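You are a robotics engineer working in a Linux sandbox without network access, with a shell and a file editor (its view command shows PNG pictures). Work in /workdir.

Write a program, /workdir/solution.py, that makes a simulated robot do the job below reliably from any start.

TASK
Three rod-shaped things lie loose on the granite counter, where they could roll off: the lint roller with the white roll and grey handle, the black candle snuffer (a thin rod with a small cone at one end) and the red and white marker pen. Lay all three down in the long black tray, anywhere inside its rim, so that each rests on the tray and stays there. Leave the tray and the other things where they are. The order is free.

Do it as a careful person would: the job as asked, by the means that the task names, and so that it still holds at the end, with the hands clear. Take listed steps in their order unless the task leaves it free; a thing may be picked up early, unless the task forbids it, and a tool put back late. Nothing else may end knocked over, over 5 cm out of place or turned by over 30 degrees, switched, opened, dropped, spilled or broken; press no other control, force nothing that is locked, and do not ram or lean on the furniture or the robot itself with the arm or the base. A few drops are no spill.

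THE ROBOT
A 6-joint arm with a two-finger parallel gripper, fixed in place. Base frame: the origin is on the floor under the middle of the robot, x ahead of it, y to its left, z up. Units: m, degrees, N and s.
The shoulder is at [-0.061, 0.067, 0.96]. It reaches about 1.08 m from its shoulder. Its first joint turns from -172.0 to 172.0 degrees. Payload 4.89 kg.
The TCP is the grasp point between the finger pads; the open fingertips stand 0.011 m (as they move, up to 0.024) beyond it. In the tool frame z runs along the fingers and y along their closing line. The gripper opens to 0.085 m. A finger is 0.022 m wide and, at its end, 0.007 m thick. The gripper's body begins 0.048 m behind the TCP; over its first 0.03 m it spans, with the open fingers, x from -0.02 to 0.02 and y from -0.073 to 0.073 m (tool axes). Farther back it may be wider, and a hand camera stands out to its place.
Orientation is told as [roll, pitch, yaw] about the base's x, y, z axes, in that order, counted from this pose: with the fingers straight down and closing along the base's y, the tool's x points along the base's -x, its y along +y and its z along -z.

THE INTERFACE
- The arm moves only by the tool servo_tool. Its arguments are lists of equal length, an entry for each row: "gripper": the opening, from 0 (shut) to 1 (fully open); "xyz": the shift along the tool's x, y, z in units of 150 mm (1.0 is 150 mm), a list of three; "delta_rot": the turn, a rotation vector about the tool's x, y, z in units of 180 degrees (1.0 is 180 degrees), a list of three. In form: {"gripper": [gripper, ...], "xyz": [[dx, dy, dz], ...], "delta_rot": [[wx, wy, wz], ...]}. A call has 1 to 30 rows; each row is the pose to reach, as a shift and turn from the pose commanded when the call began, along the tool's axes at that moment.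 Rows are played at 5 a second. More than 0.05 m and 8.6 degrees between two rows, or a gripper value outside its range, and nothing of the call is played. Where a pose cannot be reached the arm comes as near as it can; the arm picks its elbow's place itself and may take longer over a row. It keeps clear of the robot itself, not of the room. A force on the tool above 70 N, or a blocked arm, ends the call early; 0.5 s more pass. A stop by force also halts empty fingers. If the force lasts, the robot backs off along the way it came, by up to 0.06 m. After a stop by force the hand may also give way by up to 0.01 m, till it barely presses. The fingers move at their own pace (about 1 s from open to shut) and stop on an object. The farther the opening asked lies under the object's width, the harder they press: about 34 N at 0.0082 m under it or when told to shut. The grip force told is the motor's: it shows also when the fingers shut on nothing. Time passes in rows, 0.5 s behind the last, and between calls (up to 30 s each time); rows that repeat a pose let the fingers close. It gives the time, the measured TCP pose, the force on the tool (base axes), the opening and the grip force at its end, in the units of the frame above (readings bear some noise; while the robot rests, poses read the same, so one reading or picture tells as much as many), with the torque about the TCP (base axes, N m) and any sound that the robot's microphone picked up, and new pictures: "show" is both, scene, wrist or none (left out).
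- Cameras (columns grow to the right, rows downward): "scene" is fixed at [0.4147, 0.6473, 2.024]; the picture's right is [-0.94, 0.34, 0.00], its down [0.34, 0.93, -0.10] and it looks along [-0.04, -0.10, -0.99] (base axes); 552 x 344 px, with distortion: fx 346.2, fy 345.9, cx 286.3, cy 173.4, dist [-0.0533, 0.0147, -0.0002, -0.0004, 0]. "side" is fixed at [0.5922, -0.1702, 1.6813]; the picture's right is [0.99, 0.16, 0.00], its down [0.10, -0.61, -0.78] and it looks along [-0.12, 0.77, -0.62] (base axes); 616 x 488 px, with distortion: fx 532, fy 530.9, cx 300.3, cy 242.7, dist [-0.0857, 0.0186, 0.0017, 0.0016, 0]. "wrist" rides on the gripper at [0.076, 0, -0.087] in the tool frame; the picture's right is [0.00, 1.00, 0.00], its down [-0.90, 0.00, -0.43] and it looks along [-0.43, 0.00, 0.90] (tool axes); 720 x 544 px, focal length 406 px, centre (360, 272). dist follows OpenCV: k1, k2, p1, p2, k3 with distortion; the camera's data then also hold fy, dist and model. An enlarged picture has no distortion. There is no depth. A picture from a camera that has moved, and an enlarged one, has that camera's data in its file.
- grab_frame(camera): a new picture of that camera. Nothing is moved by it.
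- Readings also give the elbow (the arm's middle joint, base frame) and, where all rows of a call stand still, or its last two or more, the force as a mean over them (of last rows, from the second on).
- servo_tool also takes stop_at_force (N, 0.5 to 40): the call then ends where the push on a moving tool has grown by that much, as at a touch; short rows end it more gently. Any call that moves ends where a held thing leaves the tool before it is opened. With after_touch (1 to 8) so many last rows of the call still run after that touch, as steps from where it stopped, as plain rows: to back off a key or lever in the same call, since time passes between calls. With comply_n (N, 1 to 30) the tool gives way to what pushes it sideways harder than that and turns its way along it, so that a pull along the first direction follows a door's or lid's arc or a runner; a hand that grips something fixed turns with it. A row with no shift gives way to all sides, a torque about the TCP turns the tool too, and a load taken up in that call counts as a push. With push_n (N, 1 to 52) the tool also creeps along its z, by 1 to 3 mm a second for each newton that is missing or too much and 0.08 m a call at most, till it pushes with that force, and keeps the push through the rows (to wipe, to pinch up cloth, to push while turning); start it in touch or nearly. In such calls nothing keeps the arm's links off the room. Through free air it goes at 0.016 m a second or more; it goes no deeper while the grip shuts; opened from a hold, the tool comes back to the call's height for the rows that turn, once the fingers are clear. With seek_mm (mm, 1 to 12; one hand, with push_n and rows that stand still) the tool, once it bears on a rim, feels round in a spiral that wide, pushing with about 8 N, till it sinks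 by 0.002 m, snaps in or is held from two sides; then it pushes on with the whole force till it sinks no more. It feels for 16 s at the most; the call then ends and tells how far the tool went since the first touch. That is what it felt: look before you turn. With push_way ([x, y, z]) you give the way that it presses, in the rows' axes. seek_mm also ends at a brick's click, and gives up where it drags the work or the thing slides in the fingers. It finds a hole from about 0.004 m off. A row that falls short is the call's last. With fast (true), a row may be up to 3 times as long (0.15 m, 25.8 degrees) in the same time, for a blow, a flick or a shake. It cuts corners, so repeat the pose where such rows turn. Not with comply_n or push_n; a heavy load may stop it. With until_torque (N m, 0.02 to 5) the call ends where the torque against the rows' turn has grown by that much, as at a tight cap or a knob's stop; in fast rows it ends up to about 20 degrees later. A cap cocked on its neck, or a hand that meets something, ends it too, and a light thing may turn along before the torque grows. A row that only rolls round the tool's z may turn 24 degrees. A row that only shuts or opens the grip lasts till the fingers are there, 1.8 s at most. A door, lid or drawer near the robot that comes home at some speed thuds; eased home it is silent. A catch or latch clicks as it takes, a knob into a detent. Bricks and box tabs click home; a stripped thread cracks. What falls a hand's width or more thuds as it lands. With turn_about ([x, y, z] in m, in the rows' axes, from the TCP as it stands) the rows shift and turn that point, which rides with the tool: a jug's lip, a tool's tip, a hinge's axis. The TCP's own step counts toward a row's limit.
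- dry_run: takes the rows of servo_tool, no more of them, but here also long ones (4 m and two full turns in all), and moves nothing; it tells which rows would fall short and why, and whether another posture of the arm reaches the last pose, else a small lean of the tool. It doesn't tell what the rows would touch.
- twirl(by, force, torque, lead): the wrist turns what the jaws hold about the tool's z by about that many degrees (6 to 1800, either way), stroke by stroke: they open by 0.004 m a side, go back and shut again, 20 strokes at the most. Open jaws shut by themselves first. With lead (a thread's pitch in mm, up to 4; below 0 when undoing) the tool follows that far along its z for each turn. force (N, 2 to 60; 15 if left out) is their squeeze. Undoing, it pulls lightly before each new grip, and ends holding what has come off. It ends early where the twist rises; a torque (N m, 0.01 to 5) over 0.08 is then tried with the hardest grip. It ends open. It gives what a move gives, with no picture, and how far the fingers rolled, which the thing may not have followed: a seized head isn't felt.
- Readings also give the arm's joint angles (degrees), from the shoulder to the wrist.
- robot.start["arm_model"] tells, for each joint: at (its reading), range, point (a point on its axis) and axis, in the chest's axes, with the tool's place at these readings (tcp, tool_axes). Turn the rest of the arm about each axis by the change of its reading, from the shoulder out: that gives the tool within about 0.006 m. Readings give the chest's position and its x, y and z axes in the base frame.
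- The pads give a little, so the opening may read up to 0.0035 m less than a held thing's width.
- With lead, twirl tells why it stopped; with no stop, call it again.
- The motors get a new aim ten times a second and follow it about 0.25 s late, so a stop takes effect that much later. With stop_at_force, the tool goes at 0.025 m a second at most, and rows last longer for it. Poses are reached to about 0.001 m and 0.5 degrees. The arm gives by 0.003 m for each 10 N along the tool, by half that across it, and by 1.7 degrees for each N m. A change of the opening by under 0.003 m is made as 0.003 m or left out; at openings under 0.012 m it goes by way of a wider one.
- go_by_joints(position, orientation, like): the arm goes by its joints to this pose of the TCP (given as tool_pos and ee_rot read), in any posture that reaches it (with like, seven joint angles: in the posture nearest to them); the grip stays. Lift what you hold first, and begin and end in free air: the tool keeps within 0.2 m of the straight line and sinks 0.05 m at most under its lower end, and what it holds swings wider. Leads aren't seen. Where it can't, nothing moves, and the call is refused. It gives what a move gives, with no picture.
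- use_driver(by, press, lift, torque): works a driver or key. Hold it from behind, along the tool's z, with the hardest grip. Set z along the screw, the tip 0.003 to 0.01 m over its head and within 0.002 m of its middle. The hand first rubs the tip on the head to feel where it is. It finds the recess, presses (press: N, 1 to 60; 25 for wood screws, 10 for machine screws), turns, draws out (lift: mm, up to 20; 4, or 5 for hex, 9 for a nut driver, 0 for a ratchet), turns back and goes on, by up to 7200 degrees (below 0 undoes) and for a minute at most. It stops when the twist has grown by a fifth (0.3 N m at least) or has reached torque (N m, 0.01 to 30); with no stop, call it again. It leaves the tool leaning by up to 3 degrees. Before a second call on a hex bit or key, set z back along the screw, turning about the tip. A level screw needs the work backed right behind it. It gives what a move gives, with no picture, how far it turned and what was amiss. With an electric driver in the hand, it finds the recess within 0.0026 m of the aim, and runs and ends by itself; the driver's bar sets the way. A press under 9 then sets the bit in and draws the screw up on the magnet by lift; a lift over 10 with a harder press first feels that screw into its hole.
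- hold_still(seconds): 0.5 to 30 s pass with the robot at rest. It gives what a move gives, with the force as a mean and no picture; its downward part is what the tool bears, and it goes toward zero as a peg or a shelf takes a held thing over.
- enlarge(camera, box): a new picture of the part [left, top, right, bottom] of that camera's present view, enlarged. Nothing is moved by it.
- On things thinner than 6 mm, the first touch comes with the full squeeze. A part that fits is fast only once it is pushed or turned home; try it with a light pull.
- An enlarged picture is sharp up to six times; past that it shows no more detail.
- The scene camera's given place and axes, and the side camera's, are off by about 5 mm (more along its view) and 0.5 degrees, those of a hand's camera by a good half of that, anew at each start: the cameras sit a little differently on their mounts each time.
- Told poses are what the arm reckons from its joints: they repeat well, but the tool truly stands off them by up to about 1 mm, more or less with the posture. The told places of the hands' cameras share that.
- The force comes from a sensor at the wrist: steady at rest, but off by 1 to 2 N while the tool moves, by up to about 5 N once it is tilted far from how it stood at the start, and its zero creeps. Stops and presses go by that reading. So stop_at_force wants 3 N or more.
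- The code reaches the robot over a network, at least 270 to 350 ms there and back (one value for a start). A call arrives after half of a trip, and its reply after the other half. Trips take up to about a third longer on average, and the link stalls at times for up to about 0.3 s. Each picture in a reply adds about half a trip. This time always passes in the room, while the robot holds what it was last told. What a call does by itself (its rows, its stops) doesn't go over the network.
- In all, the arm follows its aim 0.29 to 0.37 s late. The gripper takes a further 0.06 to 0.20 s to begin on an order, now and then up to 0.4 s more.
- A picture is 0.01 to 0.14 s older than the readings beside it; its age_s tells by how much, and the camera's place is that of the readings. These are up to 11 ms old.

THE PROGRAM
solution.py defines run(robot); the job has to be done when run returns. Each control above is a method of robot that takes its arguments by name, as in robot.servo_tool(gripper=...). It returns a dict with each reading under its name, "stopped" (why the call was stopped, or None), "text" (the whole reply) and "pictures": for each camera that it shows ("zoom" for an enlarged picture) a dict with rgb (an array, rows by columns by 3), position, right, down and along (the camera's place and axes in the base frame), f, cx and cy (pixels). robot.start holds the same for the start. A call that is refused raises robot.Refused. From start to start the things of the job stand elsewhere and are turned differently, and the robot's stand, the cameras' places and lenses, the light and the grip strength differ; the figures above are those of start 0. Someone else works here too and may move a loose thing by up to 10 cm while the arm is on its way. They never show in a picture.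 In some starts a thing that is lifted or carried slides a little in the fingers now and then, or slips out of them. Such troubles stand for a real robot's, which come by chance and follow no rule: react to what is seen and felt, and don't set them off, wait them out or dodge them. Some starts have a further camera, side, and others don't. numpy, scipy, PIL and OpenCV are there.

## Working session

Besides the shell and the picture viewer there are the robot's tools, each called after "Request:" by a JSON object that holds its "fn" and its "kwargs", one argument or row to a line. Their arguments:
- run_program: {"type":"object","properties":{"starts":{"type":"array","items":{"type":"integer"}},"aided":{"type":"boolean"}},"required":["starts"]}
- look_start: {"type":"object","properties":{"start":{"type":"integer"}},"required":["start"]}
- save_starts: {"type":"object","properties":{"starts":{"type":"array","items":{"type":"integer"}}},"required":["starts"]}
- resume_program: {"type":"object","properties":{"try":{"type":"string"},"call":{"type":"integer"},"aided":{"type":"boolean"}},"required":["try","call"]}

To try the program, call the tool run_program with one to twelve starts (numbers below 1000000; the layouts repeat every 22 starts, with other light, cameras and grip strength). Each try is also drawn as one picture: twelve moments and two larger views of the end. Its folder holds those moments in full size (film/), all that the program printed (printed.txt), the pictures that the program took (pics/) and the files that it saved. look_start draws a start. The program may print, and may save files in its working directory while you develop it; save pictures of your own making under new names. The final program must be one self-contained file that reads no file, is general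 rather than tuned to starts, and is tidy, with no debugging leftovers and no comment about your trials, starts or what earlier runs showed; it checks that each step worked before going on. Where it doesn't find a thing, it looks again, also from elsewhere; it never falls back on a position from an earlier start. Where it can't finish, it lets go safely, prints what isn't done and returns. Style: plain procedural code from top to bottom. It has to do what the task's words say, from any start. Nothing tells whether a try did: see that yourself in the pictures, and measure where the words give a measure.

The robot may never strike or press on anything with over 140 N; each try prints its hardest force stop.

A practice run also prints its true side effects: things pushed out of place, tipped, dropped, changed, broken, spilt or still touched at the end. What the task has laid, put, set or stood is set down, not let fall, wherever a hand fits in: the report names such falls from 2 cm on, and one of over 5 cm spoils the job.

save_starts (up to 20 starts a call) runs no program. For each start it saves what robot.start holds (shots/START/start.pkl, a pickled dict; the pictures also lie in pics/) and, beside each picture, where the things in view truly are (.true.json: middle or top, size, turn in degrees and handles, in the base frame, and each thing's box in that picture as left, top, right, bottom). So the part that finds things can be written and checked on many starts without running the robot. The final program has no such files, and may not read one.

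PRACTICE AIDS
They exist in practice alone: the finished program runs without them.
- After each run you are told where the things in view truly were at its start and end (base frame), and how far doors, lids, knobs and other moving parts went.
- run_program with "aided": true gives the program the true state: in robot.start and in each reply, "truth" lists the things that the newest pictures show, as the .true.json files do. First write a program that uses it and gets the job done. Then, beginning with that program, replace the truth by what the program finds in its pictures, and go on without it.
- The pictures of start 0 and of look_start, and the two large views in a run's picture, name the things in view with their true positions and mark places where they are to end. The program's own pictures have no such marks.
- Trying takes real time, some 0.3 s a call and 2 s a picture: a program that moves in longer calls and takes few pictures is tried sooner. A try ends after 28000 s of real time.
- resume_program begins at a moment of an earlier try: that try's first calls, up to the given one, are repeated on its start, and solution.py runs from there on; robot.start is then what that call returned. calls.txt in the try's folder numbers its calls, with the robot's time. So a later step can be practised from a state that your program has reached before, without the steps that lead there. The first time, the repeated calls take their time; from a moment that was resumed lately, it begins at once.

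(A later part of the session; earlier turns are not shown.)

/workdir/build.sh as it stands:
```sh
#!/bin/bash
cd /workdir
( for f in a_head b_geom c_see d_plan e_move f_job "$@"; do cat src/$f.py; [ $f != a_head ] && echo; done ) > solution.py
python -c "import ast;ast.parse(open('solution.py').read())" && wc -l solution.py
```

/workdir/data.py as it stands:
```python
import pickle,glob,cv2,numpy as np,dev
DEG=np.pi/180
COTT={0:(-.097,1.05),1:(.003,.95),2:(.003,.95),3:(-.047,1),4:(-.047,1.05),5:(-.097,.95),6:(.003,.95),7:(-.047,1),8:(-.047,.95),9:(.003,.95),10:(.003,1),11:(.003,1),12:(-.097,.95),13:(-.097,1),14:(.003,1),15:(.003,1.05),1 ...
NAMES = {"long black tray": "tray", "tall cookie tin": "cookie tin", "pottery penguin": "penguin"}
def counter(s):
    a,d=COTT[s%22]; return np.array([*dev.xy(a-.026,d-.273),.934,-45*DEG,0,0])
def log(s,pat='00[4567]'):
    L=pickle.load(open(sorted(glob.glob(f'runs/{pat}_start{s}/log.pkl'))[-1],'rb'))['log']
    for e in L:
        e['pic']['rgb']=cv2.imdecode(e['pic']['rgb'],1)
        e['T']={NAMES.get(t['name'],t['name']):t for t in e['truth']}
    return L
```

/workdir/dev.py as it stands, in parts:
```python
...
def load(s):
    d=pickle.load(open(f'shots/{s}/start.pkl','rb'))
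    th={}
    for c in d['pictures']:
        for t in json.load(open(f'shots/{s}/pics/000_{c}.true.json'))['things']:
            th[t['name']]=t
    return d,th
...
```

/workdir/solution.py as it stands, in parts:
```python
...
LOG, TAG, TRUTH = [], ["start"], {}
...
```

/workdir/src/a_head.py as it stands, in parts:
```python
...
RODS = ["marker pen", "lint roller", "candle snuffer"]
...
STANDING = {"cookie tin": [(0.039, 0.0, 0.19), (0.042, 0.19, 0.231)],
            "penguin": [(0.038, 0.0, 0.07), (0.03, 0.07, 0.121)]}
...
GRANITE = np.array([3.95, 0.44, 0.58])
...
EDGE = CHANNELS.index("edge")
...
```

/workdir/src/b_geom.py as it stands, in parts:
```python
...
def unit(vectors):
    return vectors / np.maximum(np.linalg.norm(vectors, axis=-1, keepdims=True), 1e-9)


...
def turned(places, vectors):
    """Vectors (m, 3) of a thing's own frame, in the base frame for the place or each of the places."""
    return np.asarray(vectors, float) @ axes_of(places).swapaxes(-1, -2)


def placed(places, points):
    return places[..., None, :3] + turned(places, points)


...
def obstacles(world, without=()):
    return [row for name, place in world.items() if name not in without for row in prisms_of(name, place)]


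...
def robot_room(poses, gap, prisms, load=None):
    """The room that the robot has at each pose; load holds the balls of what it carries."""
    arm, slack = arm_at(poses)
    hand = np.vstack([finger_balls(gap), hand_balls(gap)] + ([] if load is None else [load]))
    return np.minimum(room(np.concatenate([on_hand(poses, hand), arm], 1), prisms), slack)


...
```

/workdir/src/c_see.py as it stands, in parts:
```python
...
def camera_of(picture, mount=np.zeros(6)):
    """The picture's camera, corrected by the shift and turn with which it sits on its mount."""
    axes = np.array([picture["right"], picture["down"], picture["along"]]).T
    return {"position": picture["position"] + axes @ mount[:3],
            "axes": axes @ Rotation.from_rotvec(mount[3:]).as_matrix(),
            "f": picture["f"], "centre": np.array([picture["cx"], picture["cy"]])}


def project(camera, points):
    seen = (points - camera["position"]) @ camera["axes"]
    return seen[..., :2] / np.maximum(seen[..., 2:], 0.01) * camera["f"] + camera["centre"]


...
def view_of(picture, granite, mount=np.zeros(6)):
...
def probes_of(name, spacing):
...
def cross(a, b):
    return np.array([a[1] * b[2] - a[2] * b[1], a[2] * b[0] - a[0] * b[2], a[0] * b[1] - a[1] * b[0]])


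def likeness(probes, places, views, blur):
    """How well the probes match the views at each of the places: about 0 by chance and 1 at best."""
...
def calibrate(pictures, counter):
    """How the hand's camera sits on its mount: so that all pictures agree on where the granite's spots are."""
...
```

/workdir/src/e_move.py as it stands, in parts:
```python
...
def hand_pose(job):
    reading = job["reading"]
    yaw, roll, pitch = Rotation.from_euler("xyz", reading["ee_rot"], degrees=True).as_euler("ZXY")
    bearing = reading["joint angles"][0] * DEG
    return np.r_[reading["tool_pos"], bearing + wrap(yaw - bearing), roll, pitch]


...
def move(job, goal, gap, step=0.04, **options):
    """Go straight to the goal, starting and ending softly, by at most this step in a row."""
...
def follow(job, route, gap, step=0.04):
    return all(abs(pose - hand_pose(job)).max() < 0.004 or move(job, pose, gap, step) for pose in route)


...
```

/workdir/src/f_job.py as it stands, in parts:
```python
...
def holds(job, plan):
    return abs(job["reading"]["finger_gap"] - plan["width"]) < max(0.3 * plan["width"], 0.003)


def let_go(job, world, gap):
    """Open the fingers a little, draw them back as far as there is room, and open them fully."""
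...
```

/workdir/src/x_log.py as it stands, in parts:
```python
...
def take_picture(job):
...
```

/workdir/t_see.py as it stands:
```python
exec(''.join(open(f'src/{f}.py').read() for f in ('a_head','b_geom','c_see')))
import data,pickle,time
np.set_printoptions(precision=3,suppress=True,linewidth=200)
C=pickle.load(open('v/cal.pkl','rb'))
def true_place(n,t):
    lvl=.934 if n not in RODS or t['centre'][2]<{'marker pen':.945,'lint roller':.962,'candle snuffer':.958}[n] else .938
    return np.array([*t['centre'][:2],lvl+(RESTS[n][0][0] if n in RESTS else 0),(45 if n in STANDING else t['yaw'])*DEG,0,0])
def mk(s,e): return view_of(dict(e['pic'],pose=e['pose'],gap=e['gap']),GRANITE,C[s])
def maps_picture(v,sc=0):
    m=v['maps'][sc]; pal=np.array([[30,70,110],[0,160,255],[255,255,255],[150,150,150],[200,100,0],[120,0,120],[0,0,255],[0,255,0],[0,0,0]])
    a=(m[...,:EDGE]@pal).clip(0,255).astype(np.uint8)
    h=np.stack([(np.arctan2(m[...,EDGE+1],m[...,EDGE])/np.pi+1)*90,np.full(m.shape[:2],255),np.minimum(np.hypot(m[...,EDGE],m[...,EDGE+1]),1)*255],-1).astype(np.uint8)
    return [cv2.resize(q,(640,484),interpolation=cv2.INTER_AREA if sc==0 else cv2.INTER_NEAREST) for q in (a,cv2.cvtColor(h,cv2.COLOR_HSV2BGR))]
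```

View /workdir/v/a.png

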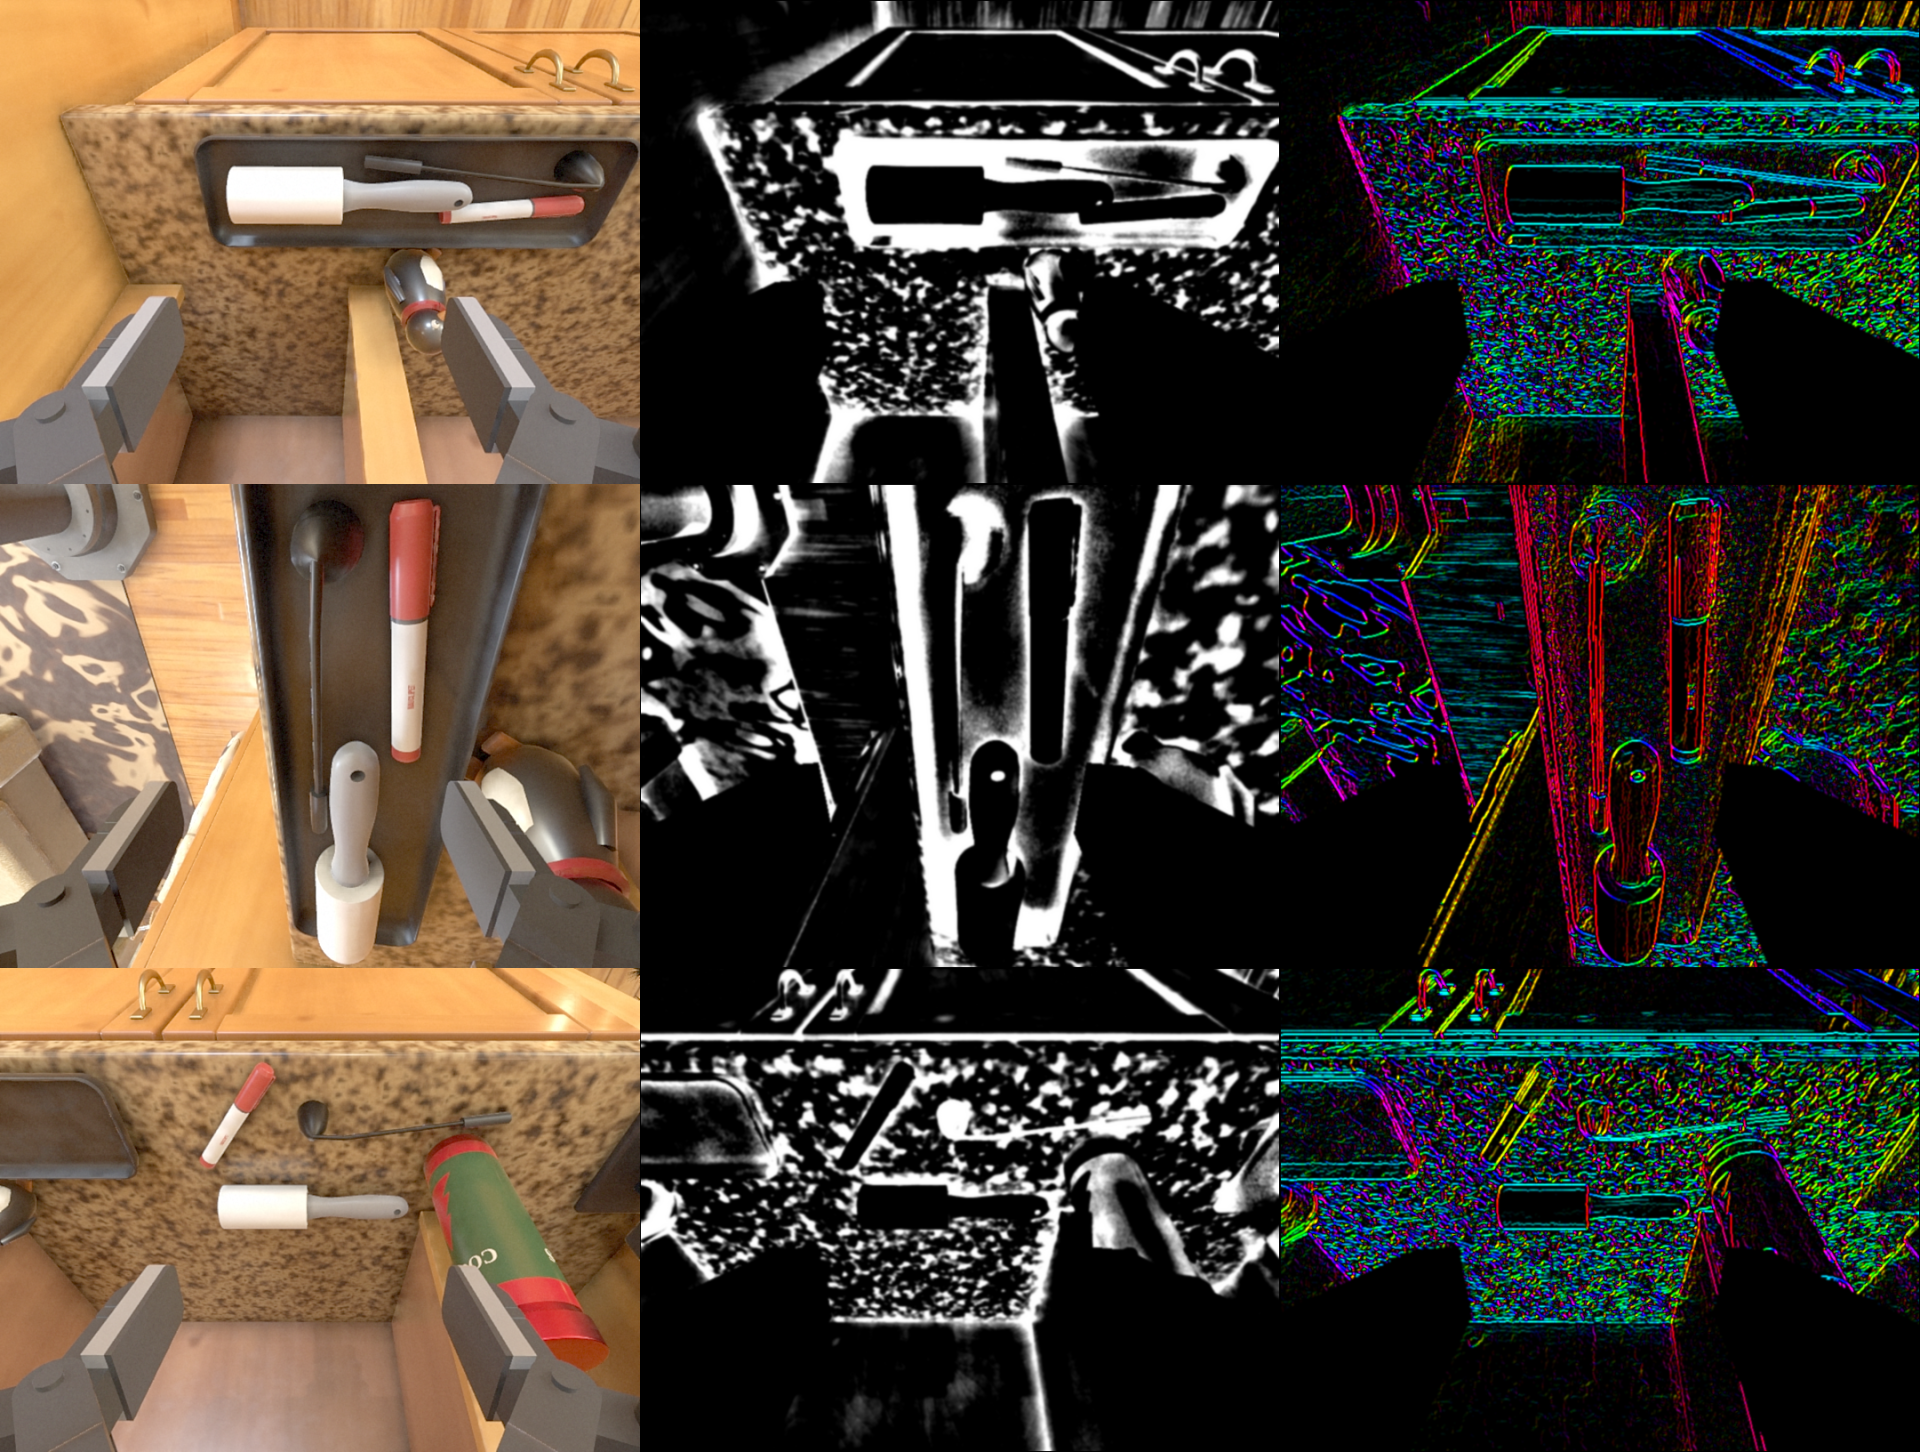

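```bash
cd /workdir && cat > src/z_drop.py <<'EOF'

RNG = [None]


def lay(job, world, plan):
    if RNG[0] is None:
        RNG[0] = np.random.default_rng(int(abs(job["mount"]).sum() * 1e7))
    rng, name = RNG[0], plan["name"]
    route = plan["route"]
    follow(job, route[:-1], 0, 0.025)
    here = hand_pose(job)
    far = np.linalg.norm(route[-1][:2] - here[:2])
    goal = route[-1] + (here - route[-1]) * min(1, rng.uniform(0.02, 0.22) / far)
    if name == "candle snuffer" and rng.random() < 0.6:
        goal = goal + [0, 0, 0.01, 0, rng.choice([-1, 1]) * 0.55 - goal[4] * 0, 0]
        if robot_room(goal[None], 0.03, obstacles(world, [name]))[0] < 0.005:
            goal[4] = route[-1][4]
    if holds(job, plan):
        move(job, goal, 0, 0.025)
    TAG.append("drop " + name)
    take_picture(job)
    let_go(job, world, plan["width"] + 0.02)
    take_picture(job)
    TAG.pop()
    job["laid"].add(name)
    world[name] = plan["slot"]
    return False


def lies_in_tray(world, name):
    return name in JOB[0]["laid"]


JOB = [None]
_survey = survey


def survey(job, world):
    JOB[0] = job
    _survey(job, world)
EOF
./build.sh x_log y_truth z_drop
```

```text
1056 solution.py
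```

Request:
{"fn": "run_program", "kwargs": {
  "starts": [0,1,2,3,4,5,6,7],
  "aided": true
}}

```text
start 0: the program ran to its end; ended at 185 s after 85 calls; force stops 0; side effects: candle snuffer was dropped, not set down; candle snuffer was let fall 6 cm into its place; lint roller was let fall 3 cm into its place; marker pen was let fall 2 cm into its place; picture: runs/008_start0/film.png
truly, at the start (base frame, m): candle snuffer middle [0.349, 0.839, 0.956], turned -45.0 degrees; black tray top [0.7, 0.502, 0.938], turned -45.0 degrees; lint roller middle [0.492, 0.851, 0.96], turned -45.0 degrees; marker pen middle [0.472, 0.718, 0.943], turned -171.0 degrees
truly, at the end (base frame, m): candle snuffer middle [0.621, 0.533, 0.974], turned -53.0 degrees; black tray top [0.7, 0.502, 0.938], turned -45.0 degrees; lint roller middle [0.655, 0.54, 0.964], turned -25.0 degrees; marker pen middle [0.631, 0.611, 0.946], turned 147.0 degrees; long black tray middle [0.7, 0.502, 0.945], turned -45.0 degrees; pottery penguin middle [0.756, 0.584, 0.994], turned -75.0 degrees
The marker pen lies in the tray.
The lint roller lies in the tray.
The candle snuffer lies in the tray.

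start 1: the program ran to its end; ended at 173 s after 79 calls; force stops 0; side effects: candle snuffer was dropped, not set down; candle snuffer was let fall 5 cm into its place; picture: runs/008_start1/film.png
truly, at the start (base frame, m): candle snuffer middle [0.371, 0.675, 0.956], turned -45.0 degrees; black tray top [0.722, 0.339, 0.938], turned -45.0 degrees; lint roller middle [0.548, 0.726, 0.96], turned 153.0 degrees; marker pen middle [0.508, 0.553, 0.943], turned 3.0 degrees; long black tray middle [0.722, 0.339, 0.945], turned -45.0 degrees; pottery penguin middle [0.778, 0.421, 0.994], turned -75.0 degrees
truly, at the end (base frame, m): candle snuffer middle [0.616, 0.463, 0.957], turned -32.0 degrees; black tray top [0.722, 0.339, 0.938], turned -45.0 degrees; lint roller middle [0.548, 0.726, 0.96], turned 153.0 degrees; marker pen middle [0.699, 0.359, 0.948], turned -11.0 degrees; long black tray middle [0.722, 0.339, 0.945], turned -45.0 degrees; pottery penguin middle [0.778, 0.421, 0.994], turned -75.0 degrees
The marker pen lies in the tray.
Not done: the lint roller does not lie in the tray.
The candle snuffer lies in the tray.

start 2: the program ran to its end; ended at 190 s after 87 calls; force stops 0; side effects: candle snuffer was let fall 4 cm into its place; lint roller was let fall 4 cm into its place; marker pen was let fall 4 cm into its place; picture: runs/008_start2/film.png
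truly, at the start (base frame, m): candle snuffer middle [0.381, 0.666, 0.956], turned -45.0 degrees; black tray top [0.732, 0.329, 0.938], turned -45.0 degrees; lint roller middle [0.524, 0.678, 0.96], turned -45.0 degrees; marker pen middle [0.565, 0.523, 0.943], turned 45.0 degrees
truly, at the end (base frame, m): candle snuffer middle [0.568, 0.514, 0.961], turned 144.0 degrees; black tray top [0.732, 0.329, 0.938], turned -45.0 degrees; lint roller middle [0.731, 0.318, 0.964], turned -44.0 degrees; marker pen middle [0.566, 0.522, 0.943], turned 45.0 degrees; long black tray middle [0.732, 0.329, 0.945], turned -45.0 degrees; pottery penguin middle [0.788, 0.411, 0.994], turned -75.0 degrees
The marker pen lies in the tray.
The lint roller lies in the tray.
The candle snuffer lies in the tray.

start 3: the program ran to its end; ended at 211 s after 100 calls; force stops 0; side effects: candle snuffer was dropped, not set down; candle snuffer was let fall 5 cm into its place; picture: runs/008_start3/film.png
truly, at the start (base frame, m): candle snuffer middle [0.382, 0.695, 0.956], turned 129.0 degrees; black tray top [0.643, 0.605, 0.938], turned -138.0 degrees; lint roller middle [0.541, 0.835, 0.96], turned -136.0 degrees; marker pen middle [0.554, 0.684, 0.943], turned -113.0 degrees
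truly, at the end (base frame, m): candle snuffer middle [0.557, 0.608, 0.956], turned 151.0 degrees; black tray top [0.643, 0.605, 0.938], turned -138.0 degrees; lint roller middle [0.548, 0.826, 0.96], turned -134.0 degrees; marker pen middle [0.534, 0.729, 0.942], turned -112.0 degrees; pottery penguin middle [0.751, 0.518, 0.994], turned -75.0 degrees; long black tray middle [0.643, 0.605, 0.945], turned -138.0 degrees
The marker pen lies in the tray.
The lint roller lies in the tray.
The candle snuffer lies in the tray.

start 4: the program ran to its end; ended at 178 s after 85 calls; force stops 0; side effects: candle snuffer was let fall 3 cm into its place; marker pen was let fall 4 cm into its place; picture: runs/008_start4/film.png
truly, at the start (base frame, m): candle snuffer middle [0.378, 0.767, 0.956], turned -41.0 degrees; black tray top [0.754, 0.448, 0.938], turned -45.0 degrees; lint roller middle [0.546, 0.798, 0.96], turned -45.0 degrees; marker pen middle [0.516, 0.625, 0.943], turned 125.0 degrees
truly, at the end (base frame, m): candle snuffer middle [0.546, 0.631, 0.969], turned -54.0 degrees; black tray top [0.754, 0.448, 0.938], turned -45.0 degrees; lint roller middle [0.758, 0.489, 0.964], turned -47.0 degrees; marker pen middle [0.516, 0.624, 0.943], turned 125.0 degrees; long black tray middle [0.754, 0.448, 0.945], turned -45.0 degrees; pottery penguin middle [0.809, 0.531, 0.994], turned -75.0 degrees
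The marker pen lies in the tray.
The lint roller lies in the tray.
The candle snuffer lies in the tray.

start 5: the program ran to its end; ended at 196 s after 94 calls; force stops 0; side effects: candle snuffer was dropped, not set down; candle snuffer was let fall 8 cm into its place; marker pen was let fall 4 cm into its place; picture: runs/008_start5/film.png
truly, at the start (base frame, m): candle snuffer middle [0.282, 0.765, 0.956], turned -45.0 degrees; black tray top [0.633, 0.428, 0.938], turned -45.0 degrees; lint roller middle [0.472, 0.776, 0.96], turned -112.0 degrees; marker pen middle [0.501, 0.646, 0.943], turned 58.0 degrees; cookie tin lid middle [0.272, 0.859, 1.155], turned -45.0 degrees
truly, at the end (base frame, m): candle snuffer middle [0.685, 0.42, 0.96], turned -53.0 degrees; black tray top [0.632, 0.427, 0.938], turned -45.0 degrees; lint roller middle [0.588, 0.53, 0.965], turned -94.0 degrees; marker pen middle [0.504, 0.631, 0.943], turned 64.0 degrees; cookie tin lid middle [0.272, 0.859, 1.155], turned -45.0 degrees; tall cookie tin middle [0.272, 0.859, 1.048], turned -45.0 degrees; tower speaker middle [0.098, 1.023, 1.467], turned -45.0 degrees
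The marker pen lies in the tray.
The lint roller lies in the tray.
The candle snuffer lies in the tray.

start 6: the program ran to its end; ended at 189 s after 92 calls; force stops 0; side effects: candle snuffer was dropped, not set down; candle snuffer was let fall 5 cm into its place; lint roller was let fall 4 cm into its place; picture: runs/008_start6/film.png
truly, at the start (base frame, m): candle snuffer middle [0.414, 0.598, 0.956], turned 143.0 degrees; black tray top [0.729, 0.332, 0.938], turned -45.0 degrees; lint roller middle [0.581, 0.67, 0.96], turned -149.0 degrees; marker pen middle [0.563, 0.526, 0.943], turned 45.0 degrees; long black tray middle [0.729, 0.332, 0.945], turned -45.0 degrees
truly, at the end (base frame, m): candle snuffer middle [0.647, 0.457, 0.952], turned 126.0 degrees; black tray top [0.729, 0.332, 0.938], turned -45.0 degrees; lint roller middle [0.751, 0.343, 0.964], turned -59.0 degrees; marker pen middle [0.63, 0.433, 0.947], turned 89.0 degrees; cookie tin lid middle [0.368, 0.763, 1.155], turned -45.0 degrees; tall cookie tin middle [0.368, 0.763, 1.048], turned -45.0 degrees; tower speaker middle [0.168, 0.952, 1.467], turned -45.0 degrees
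The marker pen lies in the tray.
The lint roller lies in the tray.
The candle snuffer lies in the tray.

start 7: the program ran to its end; ended at 198 s after 94 calls; force stops 0; side effects: candle snuffer was let fall 3 cm into its place; marker pen was let fall 4 cm into its place; picture: runs/008_start7/film.png
truly, at the start (base frame, m): candle snuffer middle [0.387, 0.73, 0.956], turned -45.0 degrees; black tray top [0.738, 0.393, 0.938], turned -45.0 degrees; lint roller middle [0.511, 0.728, 0.96], turned 127.0 degrees; marker pen middle [0.522, 0.578, 0.943], turned 132.0 degrees
truly, at the end (base frame, m): candle snuffer middle [0.655, 0.423, 0.953], turned -46.0 degrees; black tray top [0.738, 0.393, 0.938], turned -45.0 degrees; lint roller middle [0.518, 0.751, 0.96], turned 132.0 degrees; marker pen middle [0.768, 0.366, 0.946], turned 127.0 degrees; cookie tin lid middle [0.378, 0.824, 1.155], turned -45.0 degrees; tall cookie tin middle [0.378, 0.824, 1.048], turned -45.0 degrees; tower speaker middle [0.168, 1.023, 1.467], turned -45.0 degrees
The marker pen lies in the tray.
The lint roller lies in the tray.
The candle snuffer lies in the tray.
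```

```bash
cd /workdir && export OMP_NUM_THREADS=1 OPENBLAS_NUM_THREADS=1 && cat > m3.py <<'EOF'
import data,cv2,numpy as np
ims=[]
for s in range(8):
    L=data.log(s,'008'); T={}
    for e in L: T.update(e['T'])
    print(s,len(L),[ (n,T[n]['centre'],T[n]['yaw'],T[n]['tilt'],T[n]['foot_top_z']) for n in ('candle snuffer','lint roller','marker pen')])
    idx=[i for i,e in enumerate(L) if e['tag'].startswith('drop')][-1]+1
    im=(255*(L[idx]['pic']['rgb'][...,::-1]/255)**.6).astype(np.uint8)[:330]
    ims.append(cv2.resize(im,None,fx=1.33,fy=1.33))
cv2.imwrite('v/a.png',np.vstack([np.hstack(ims[i:i+2]) for i in range(0,8,2)]))
EOF
python m3.py
```

```text
0 35 [('candle snuffer', [0.621, 0.533, 0.974], -53.0, 68, [0.936, 1.013]), ('lint roller', [0.655, 0.54, 0.964], -25.0, 36, [0.928, 1.0]), ('marker pen', [0.631, 0.611, 0.946], 147.0, 54, [0.932, 0.96])]
1 32 [('candle snuffer', [0.616, 0.463, 0.957], -32.0, 98, [0.931, 0.982]), ('lint roller', [0.548, 0.726, 0.96], 153.0, 0, [0.934, 0.985]), ('marker pen', [0.699, 0.359, 0.948], -11.0, 54, [0.934, 0.962])]
2 35 [('candle snuffer', [0.568, 0.514, 0.961], 144.0, 2, [0.934, 0.988]), ('lint roller', [0.731, 0.318, 0.964], -44.0, 0, [0.938, 0.989]), ('marker pen', [0.566, 0.522, 0.943], 45.0, 0, [0.934, 0.952])]
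3 41 [('candle snuffer', [0.557, 0.608, 0.956], 151.0, 62, [0.926, 0.986]), ('lint roller', [0.548, 0.826, 0.96], -134.0, 18, [0.927, 0.992]), ('marker pen', [0.534, 0.729, 0.942], -112.0, 54, [0.928, 0.956])]
4 35 [('candle snuffer', [0.546, 0.631, 0.969], -54.0, 8, [0.932, 1.006]), ('lint roller', [0.758, 0.489, 0.964], -47.0, 90, [0.938, 0.989]), ('marker pen', [0.516, 0.624, 0.943], 125.0, 18, [0.932, 0.955])]
5 39 [('candle snuffer', [0.685, 0.42, 0.96], -53.0, 0, [0.937, 0.984]), ('lint roller', [0.588, 0.53, 0.965], -94.0, 18, [0.931, 0.998]), ('marker pen', [0.504, 0.631, 0.943], 64.0, 18, [0.931, 0.954])]
6 39 [('candle snuffer', [0.647, 0.457, 0.952], 126.0, 76, [0.926, 0.978]), ('lint roller', [0.751, 0.343, 0.964], -59.0, 0, [0.938, 0.989]), ('marker pen', [0.63, 0.433, 0.947], 89.0, 0, [0.938, 0.956])]
7 39 [('candle snuffer', [0.655, 0.423, 0.953], -46.0, 79, [0.926, 0.981]), ('lint roller', [0.518, 0.751, 0.96], 132.0, 36, [0.924, 0.996]), ('marker pen', [0.768, 0.366, 0.946], 127.0, 54, [0.932, 0.96])]
```

View /workdir/v/a.png

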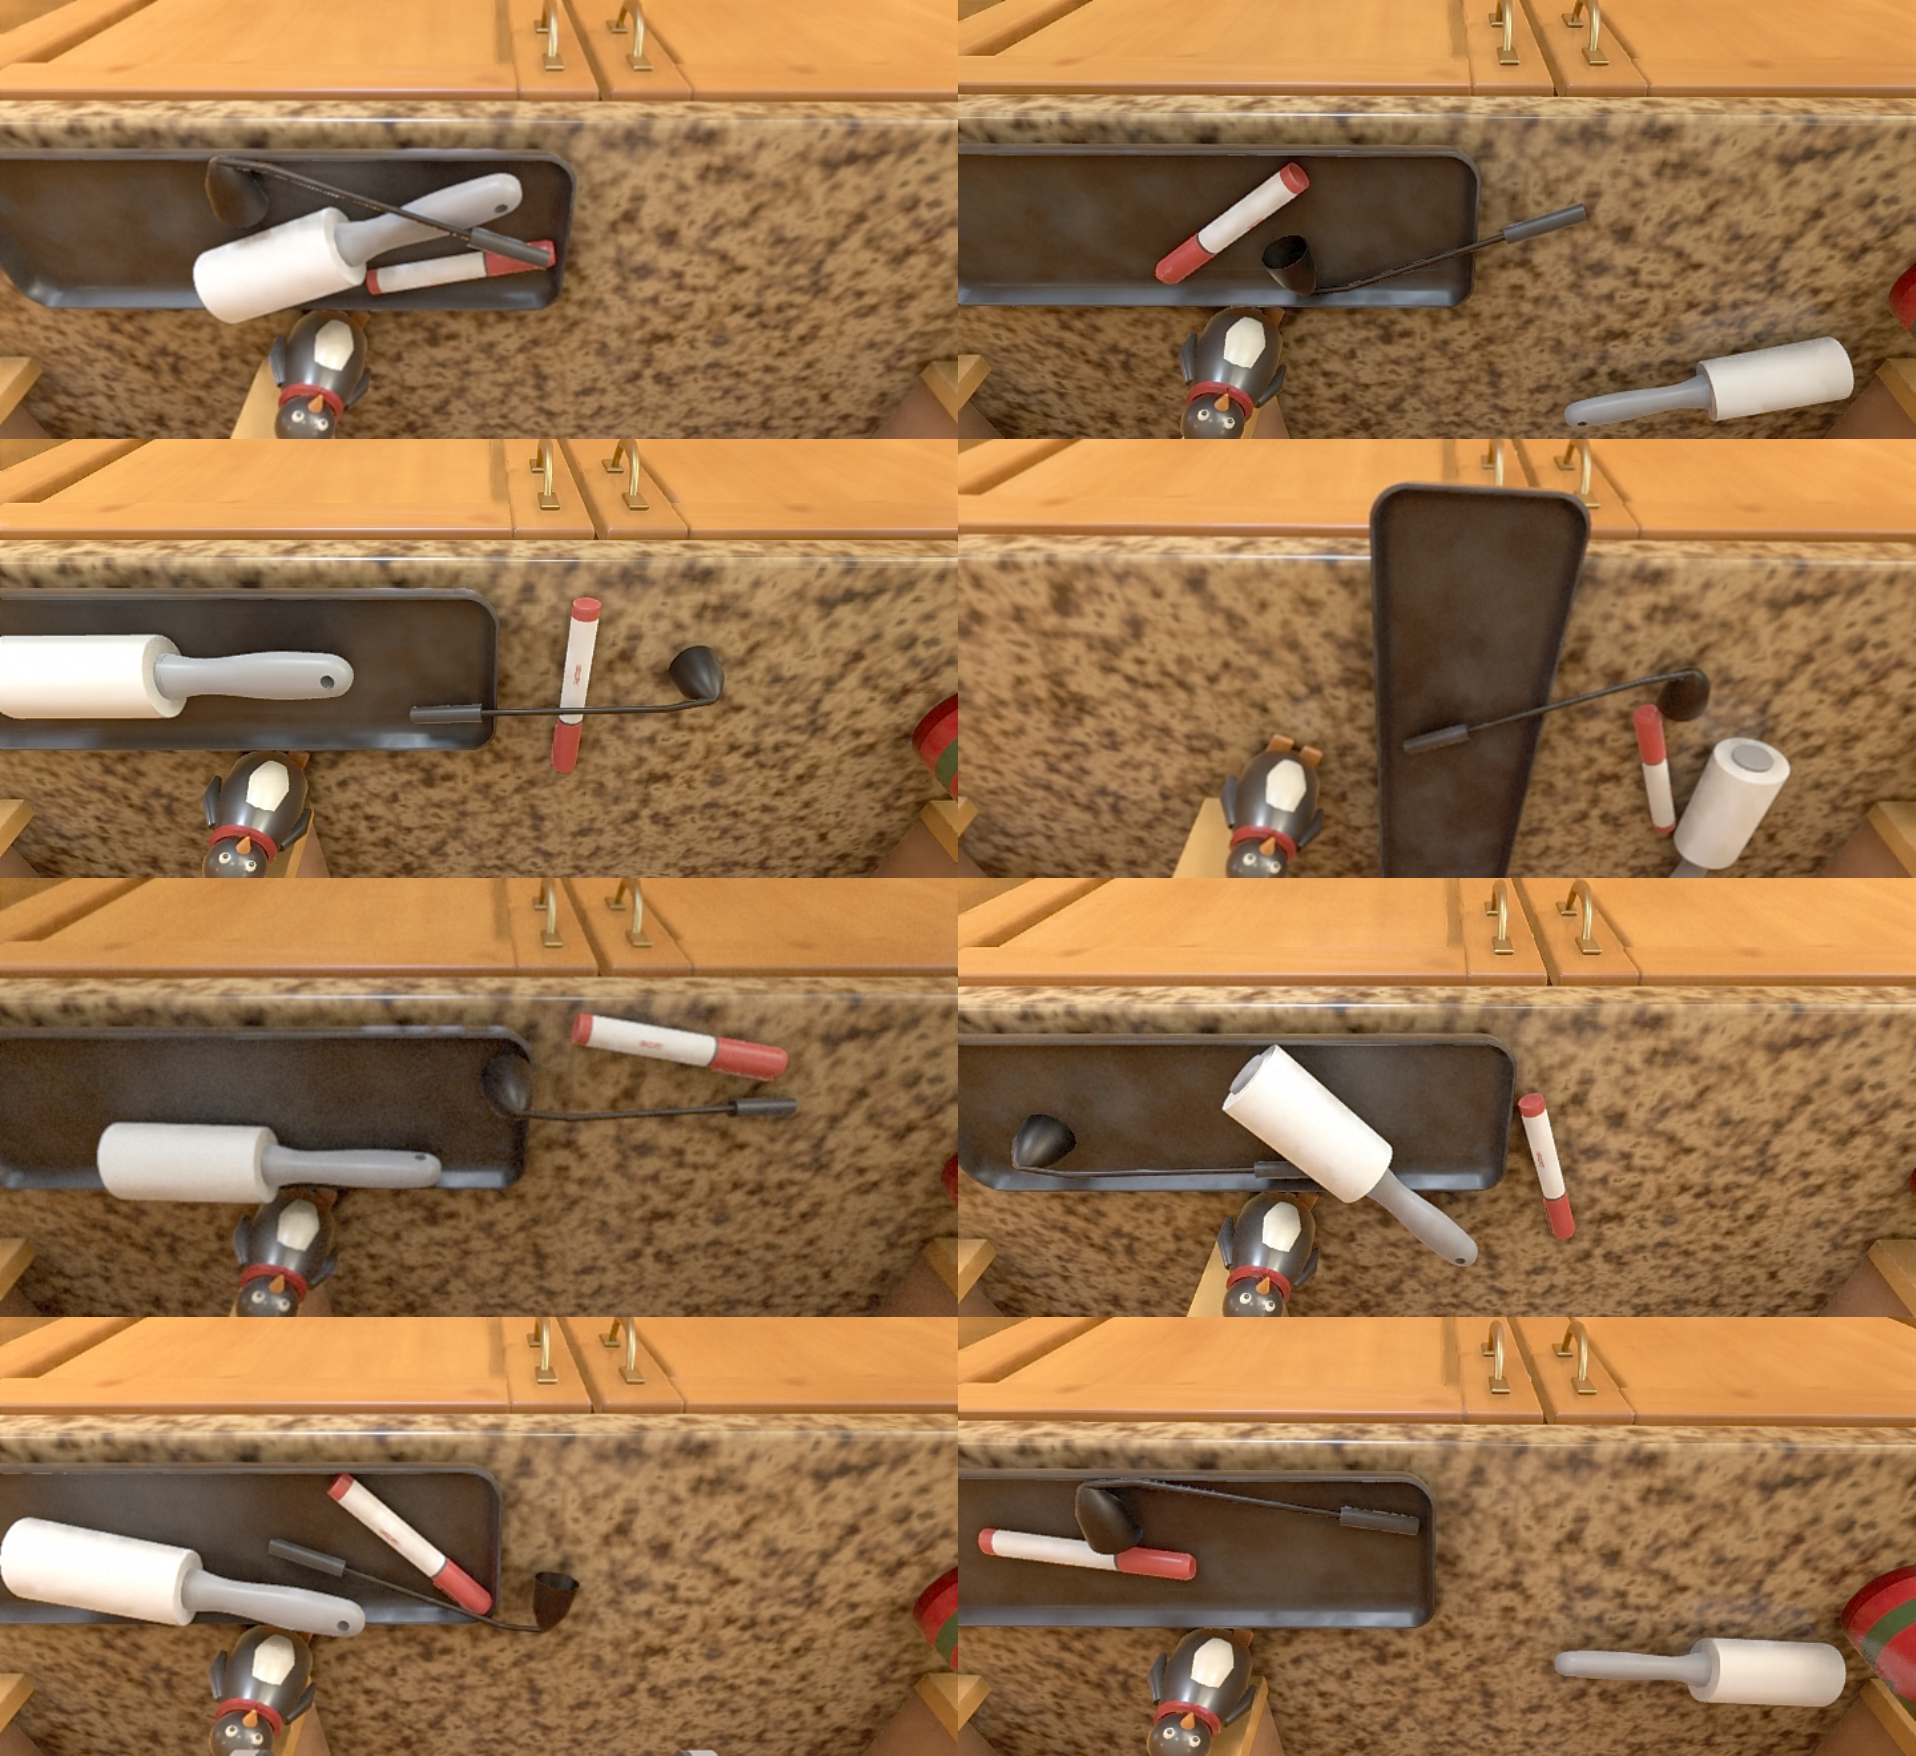

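```bash
cd /workdir && export OMP_NUM_THREADS=1 OPENBLAS_NUM_THREADS=1 && cat > w13.py <<'EOF'
# build the set of surveys with true 6-DOF places -> v/sets.pkl
exec(open('t_see.py').read())
S=[]
def true6(n,t,V):
    if n not in RODS or (t['tilt']==0 and n=='candle snuffer'): 
        p=true_place(n,t); return p
    mid=np.array([0,0,.022 if n=='candle snuffer' else 0]); G=[]
    for pitch in np.arange(-16,16.1,.5)*DEG:
        cr=np.cos(t['tilt']*DEG)/np.cos(pitch)
        if n=='candle snuffer':
            if abs(cr)>1.0005: continue
            rolls=[np.arccos(min(cr,1)),-np.arccos(min(cr,1))]
        else: rolls=[0]
        for r in rolls:
            p=np.array([0,0,0,t['yaw']*DEG,pitch,r]); p[:3]=np.array(t['centre'])-turned(p,mid); G.append(p)
    G=np.array(G); sc=likeness(probes_of(n,.005),G,V,.0015)
    return G[sc.argmax()]
for pat,ss in (('007',range(22,34)),('008',range(8))):
    for s in ss:
        L=data.log(s,pat); c=data.counter(s); mount=calibrate([e['pic'] for e in L[:5]],c); T={}
        i=0
        while i<len(L):
            if L[i]['tag'].startswith('survey') and all(e['tag'].startswith('survey') for e in L[i:i+5]):
                j=i
                while j<len(L) and L[j]['tag'].startswith('survey'): T.update(L[j]['T']); j+=1
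                E=L[i:j]; V=[view_of(e['pic'],GRANITE,mount) for e in E[:5]]
                P={n:true6(n,T[n],V) for n in ['tray',*STANDING,*RODS]}; P['counter']=c
                S.append(dict(pat=pat,s=s,i=i,j=j,mount=mount,P=P)); i=j
                print(pat,s,S[-1]['i'],[np.r_[(P[n][2]-.934)*1000,P[n][4:]/DEG].round().astype(int).tolist() for n in RODS])
            else: T.update(L[i]['T']); i+=1
pickle.dump(S,open('v/sets.pkl','wb'))
EOF
time python w13.py
```

```text
007 22 0 [[9, -2, 0], [26, 0, 0], [0, 0, 0]]
007 22 20 [[13, -2, 0], [30, 0, 0], [4, 0, 0]]
007 23 0 [[9, 0, 0], [26, -1, 0], [0, 0, 0]]
007 23 20 [[13, -2, 0], [30, 0, 0], [4, 0, 0]]
007 24 0 [[9, 0, 0], [26, 0, 0], [0, 0, 0]]
007 24 20 [[13, -1, 0], [30, 3, 0], [4, 0, 0]]
007 25 0 [[9, 0, 0], [26, 0, 0], [0, 0, 0]]
007 25 7 [[9, 0, 0], [26, 0, 0], [0, 0, 0]]
007 25 15 [[9, 0, 0], [26, 0, 0], [0, 0, 0]]
007 25 23 [[10, -1, 0], [26, 0, 0], [0, 0, 0]]
007 25 36 [[14, -2, 0], [26, 0, 0], [0, 0, 0]]
007 25 51 [[14, -1, 0], [30, 0, 0], [4, 0, 0]]
007 26 0 [[9, -2, 0], [26, 0, 0], [0, 0, 0]]
007 26 20 [[13, -1, 0], [30, 0, 0], [4, 0, 0]]
007 27 0 [[9, 0, 0], [26, -1, 0], [0, 0, 0]]
007 27 20 [[13, -2, 0], [30, 0, 0], [4, 0, 0]]
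007 28 0 [[9, -2, 0], [26, -1, 0], [0, 0, 0]]
007 28 20 [[13, -2, 0], [30, 0, 0], [4, 0, 0]]
007 29 0 [[9, 0, 0], [26, 0, 0], [0, 0, 0]]
007 29 20 [[13, 0, 0], [30, 0, 0], [4, 0, 0]]
007 30 0 [[9, 0, 0], [26, 0, 0], [0, 0, 0]]
007 30 20 [[13, 0, 0], [30, -1, 0], [4, 0, 0]]
007 31 0 [[9, -2, 0], [26, 0, 0], [0, 0, 0]]
007 31 8 [[10, 0, 0], [26, 0, 0], [0, 0, 0]]
007 31 26 [[14, -2, 0], [30, 0, 0], [0, 0, 0]]
007 31 36 [[14, -2, 0], [30, 0, 0], [4, 0, 0]]
007 32 0 [[9, 1, 0], [26, 0, 0], [0, 0, 0]]
007 32 20 [[13, 3, 0], [30, 0, 0], [4, 0, 0]]
007 33 0 [[9, 0, 0], [26, -1, 0], [0, 0, 0]]
007 33 13 [[13, 1, 0], [26, 0, 0], [0, 0, 0]]
007 33 28 [[13, 0, 0], [30, 0, 0], [4, 0, 0]]
008 0 0 [[9, -2, 0], [26, 0, 0], [0, 0, 0]]
008 0 10 [[13, 0, 0], [26, 0, 0], [0, 0, 0]]
008 0 20 [[12, 0, 0], [30, 0, 0], [0, 0, 0]]
008 0 30 [[12, 0, 0], [30, 0, 0], [32, 6, 68]]
008 1 0 [[9, 0, 0], [26, -1, 0], [0, 0, 0]]
008 1 7 [[9, 1, 0], [26, -1, 0], [0, 0, 0]]
008 1 17 [[14, 0, 0], [26, -1, 0], [0, 0, 0]]
008 1 27 [[14, 0, 0], [26, -1, 0], [26, 5, -98]]
008 2 0 [[9, 2, 0], [26, -1, 0], [0, 0, 0]]
008 2 10 [[9, 1, 0], [26, 0, 0], [0, 0, 0]]
008 2 20 [[9, 2, 0], [30, 0, 0], [0, 0, 0]]
008 2 30 [[9, 1, 0], [30, 0, 0], [5, 2, 1]]
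008 3 0 [[9, 0, 0], [26, 0, 0], [0, 0, 0]]
008 3 6 [[9, 0, 0], [26, 0, 0], [0, 0, 0]]
008 3 16 [[9, 0, 0], [26, 0, 0], [0, 0, 0]]
008 3 26 [[9, 0, 0], [26, 0, 0], [0, 0, 0]]
008 3 36 [[8, 0, 0], [26, 0, 0], [12, -4, -62]]
008 4 0 [[9, -1, 0], [26, -1, 0], [0, 0, 0]]
008 4 10 [[9, -2, 0], [26, -1, 0], [0, 0, 0]]
008 4 20 [[9, -2, 0], [30, 0, 0], [0, 0, 0]]
008 4 30 [[9, -1, 0], [30, 0, 0], [13, -7, 3]]
008 5 0 [[9, 0, 0], [26, -1, 0], [0, 0, 0]]
008 5 10 [[9, 0, 0], [26, -1, 0], [0, 0, 0]]
008 5 20 [[9, 0, 0], [31, 0, 0], [0, 0, 0]]
008 5 30 [[9, 0, 0], [31, 0, 0], [4, 0, 0]]
008 6 0 [[9, 0, 0], [26, -1, 0], [0, 0, 0]]
008 6 10 [[22, -10, 0], [26, -1, 0], [0, 0, 0]]
008 6 20 [[13, -2, 0], [30, 0, 0], [0, 0, 0]]
008 6 30 [[13, 0, 0], [30, 0, 0], [13, 0, 76]]
008 7 0 [[9, -3, 0], [26, 0, 0], [0, 0, 0]]
008 7 10 [[13, -2, 0], [26, 0, 0], [0, 0, 0]]
008 7 20 [[13, -2, 0], [26, 0, 0], [0, 0, 0]]
008 7 30 [[12, -2, 0], [26, 0, 0], [15, -3, 79]]
real	1m20.832s
user	1m19.483s
sys	0m1.896s
```

```bash
cd /workdir && export OMP_NUM_THREADS=1 OPENBLAS_NUM_THREADS=1 && cat >> t_see.py <<'EOF'
import os,functools
SETS=pickle.load(open('v/sets.pkl','rb')) if os.path.exists('v/sets.pkl') else []
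@functools.lru_cache(2)
def LOGS(pat,s): return data.log(s,pat)
def pics(S,n=5): return [e['pic'] for e in LOGS(S['pat'],S['s'])[S['i']:S['j']]][:n]
def SET(pat,s,k=-1): return [S for S in SETS if S['pat']==pat and S['s']==s][k]
def outline(v,name,place,sp=.003):
    pr=probes_of(name,sp); P=placed(place,pr[:,:3]); D=turned(place,pr[:,3:6])
    sd=unit(np.cross(D,P-v['position'])); P=P+pr[:,6:7]*(np.sin(pr[:,7:8])*sd+np.cos(pr[:,7:8])*np.cross(D,sd))
    return project(v,P),pr[:,9]
def crop(pic,mount,items,point,half=45,zoom=4,sp=.003):
    v=camera_of(pic,mount); u=project(v,np.array(point)); hx,hy=half if isinstance(half,tuple) else (half,half)
    M=np.array([[zoom,0,zoom*(hx-u[0])],[0,zoom,zoom*(hy-u[1])]])
    im=cv2.warpAffine((255*(pic['rgb'][...,::-1]/255)**.55).astype(np.uint8),M,(int(2*hx*zoom),int(2*hy*zoom)),flags=cv2.INTER_CUBIC)
    for k,(n,p) in enumerate(items):
        for q,ch in zip(*outline(v,n,p,sp)):
            if ch==EDGE and abs(q).max()<3000: cv2.circle(im,tuple(np.round(M@[*q,1]).astype(int).tolist()),1,[(255,255,0),(255,0,255),(0,255,0)][k%3],-1)
    return im
EOF
cat > q9.py <<'EOF'
exec(open('t_see.py').read())
rows=[]
for s in (1,2,3,6,7):
    S=SET('008',s); p=S['P']['candle snuffer']
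    rows.append(np.hstack([crop(pic,S['mount'],[('candle snuffer',p)],placed(p,[[.085,0,.022]])[0],40,4.5) for pic in pics(S)]))
cv2.imwrite('v/a.png',np.vstack(rows))
EOF
python q9.py
```

```text
(no output)
```

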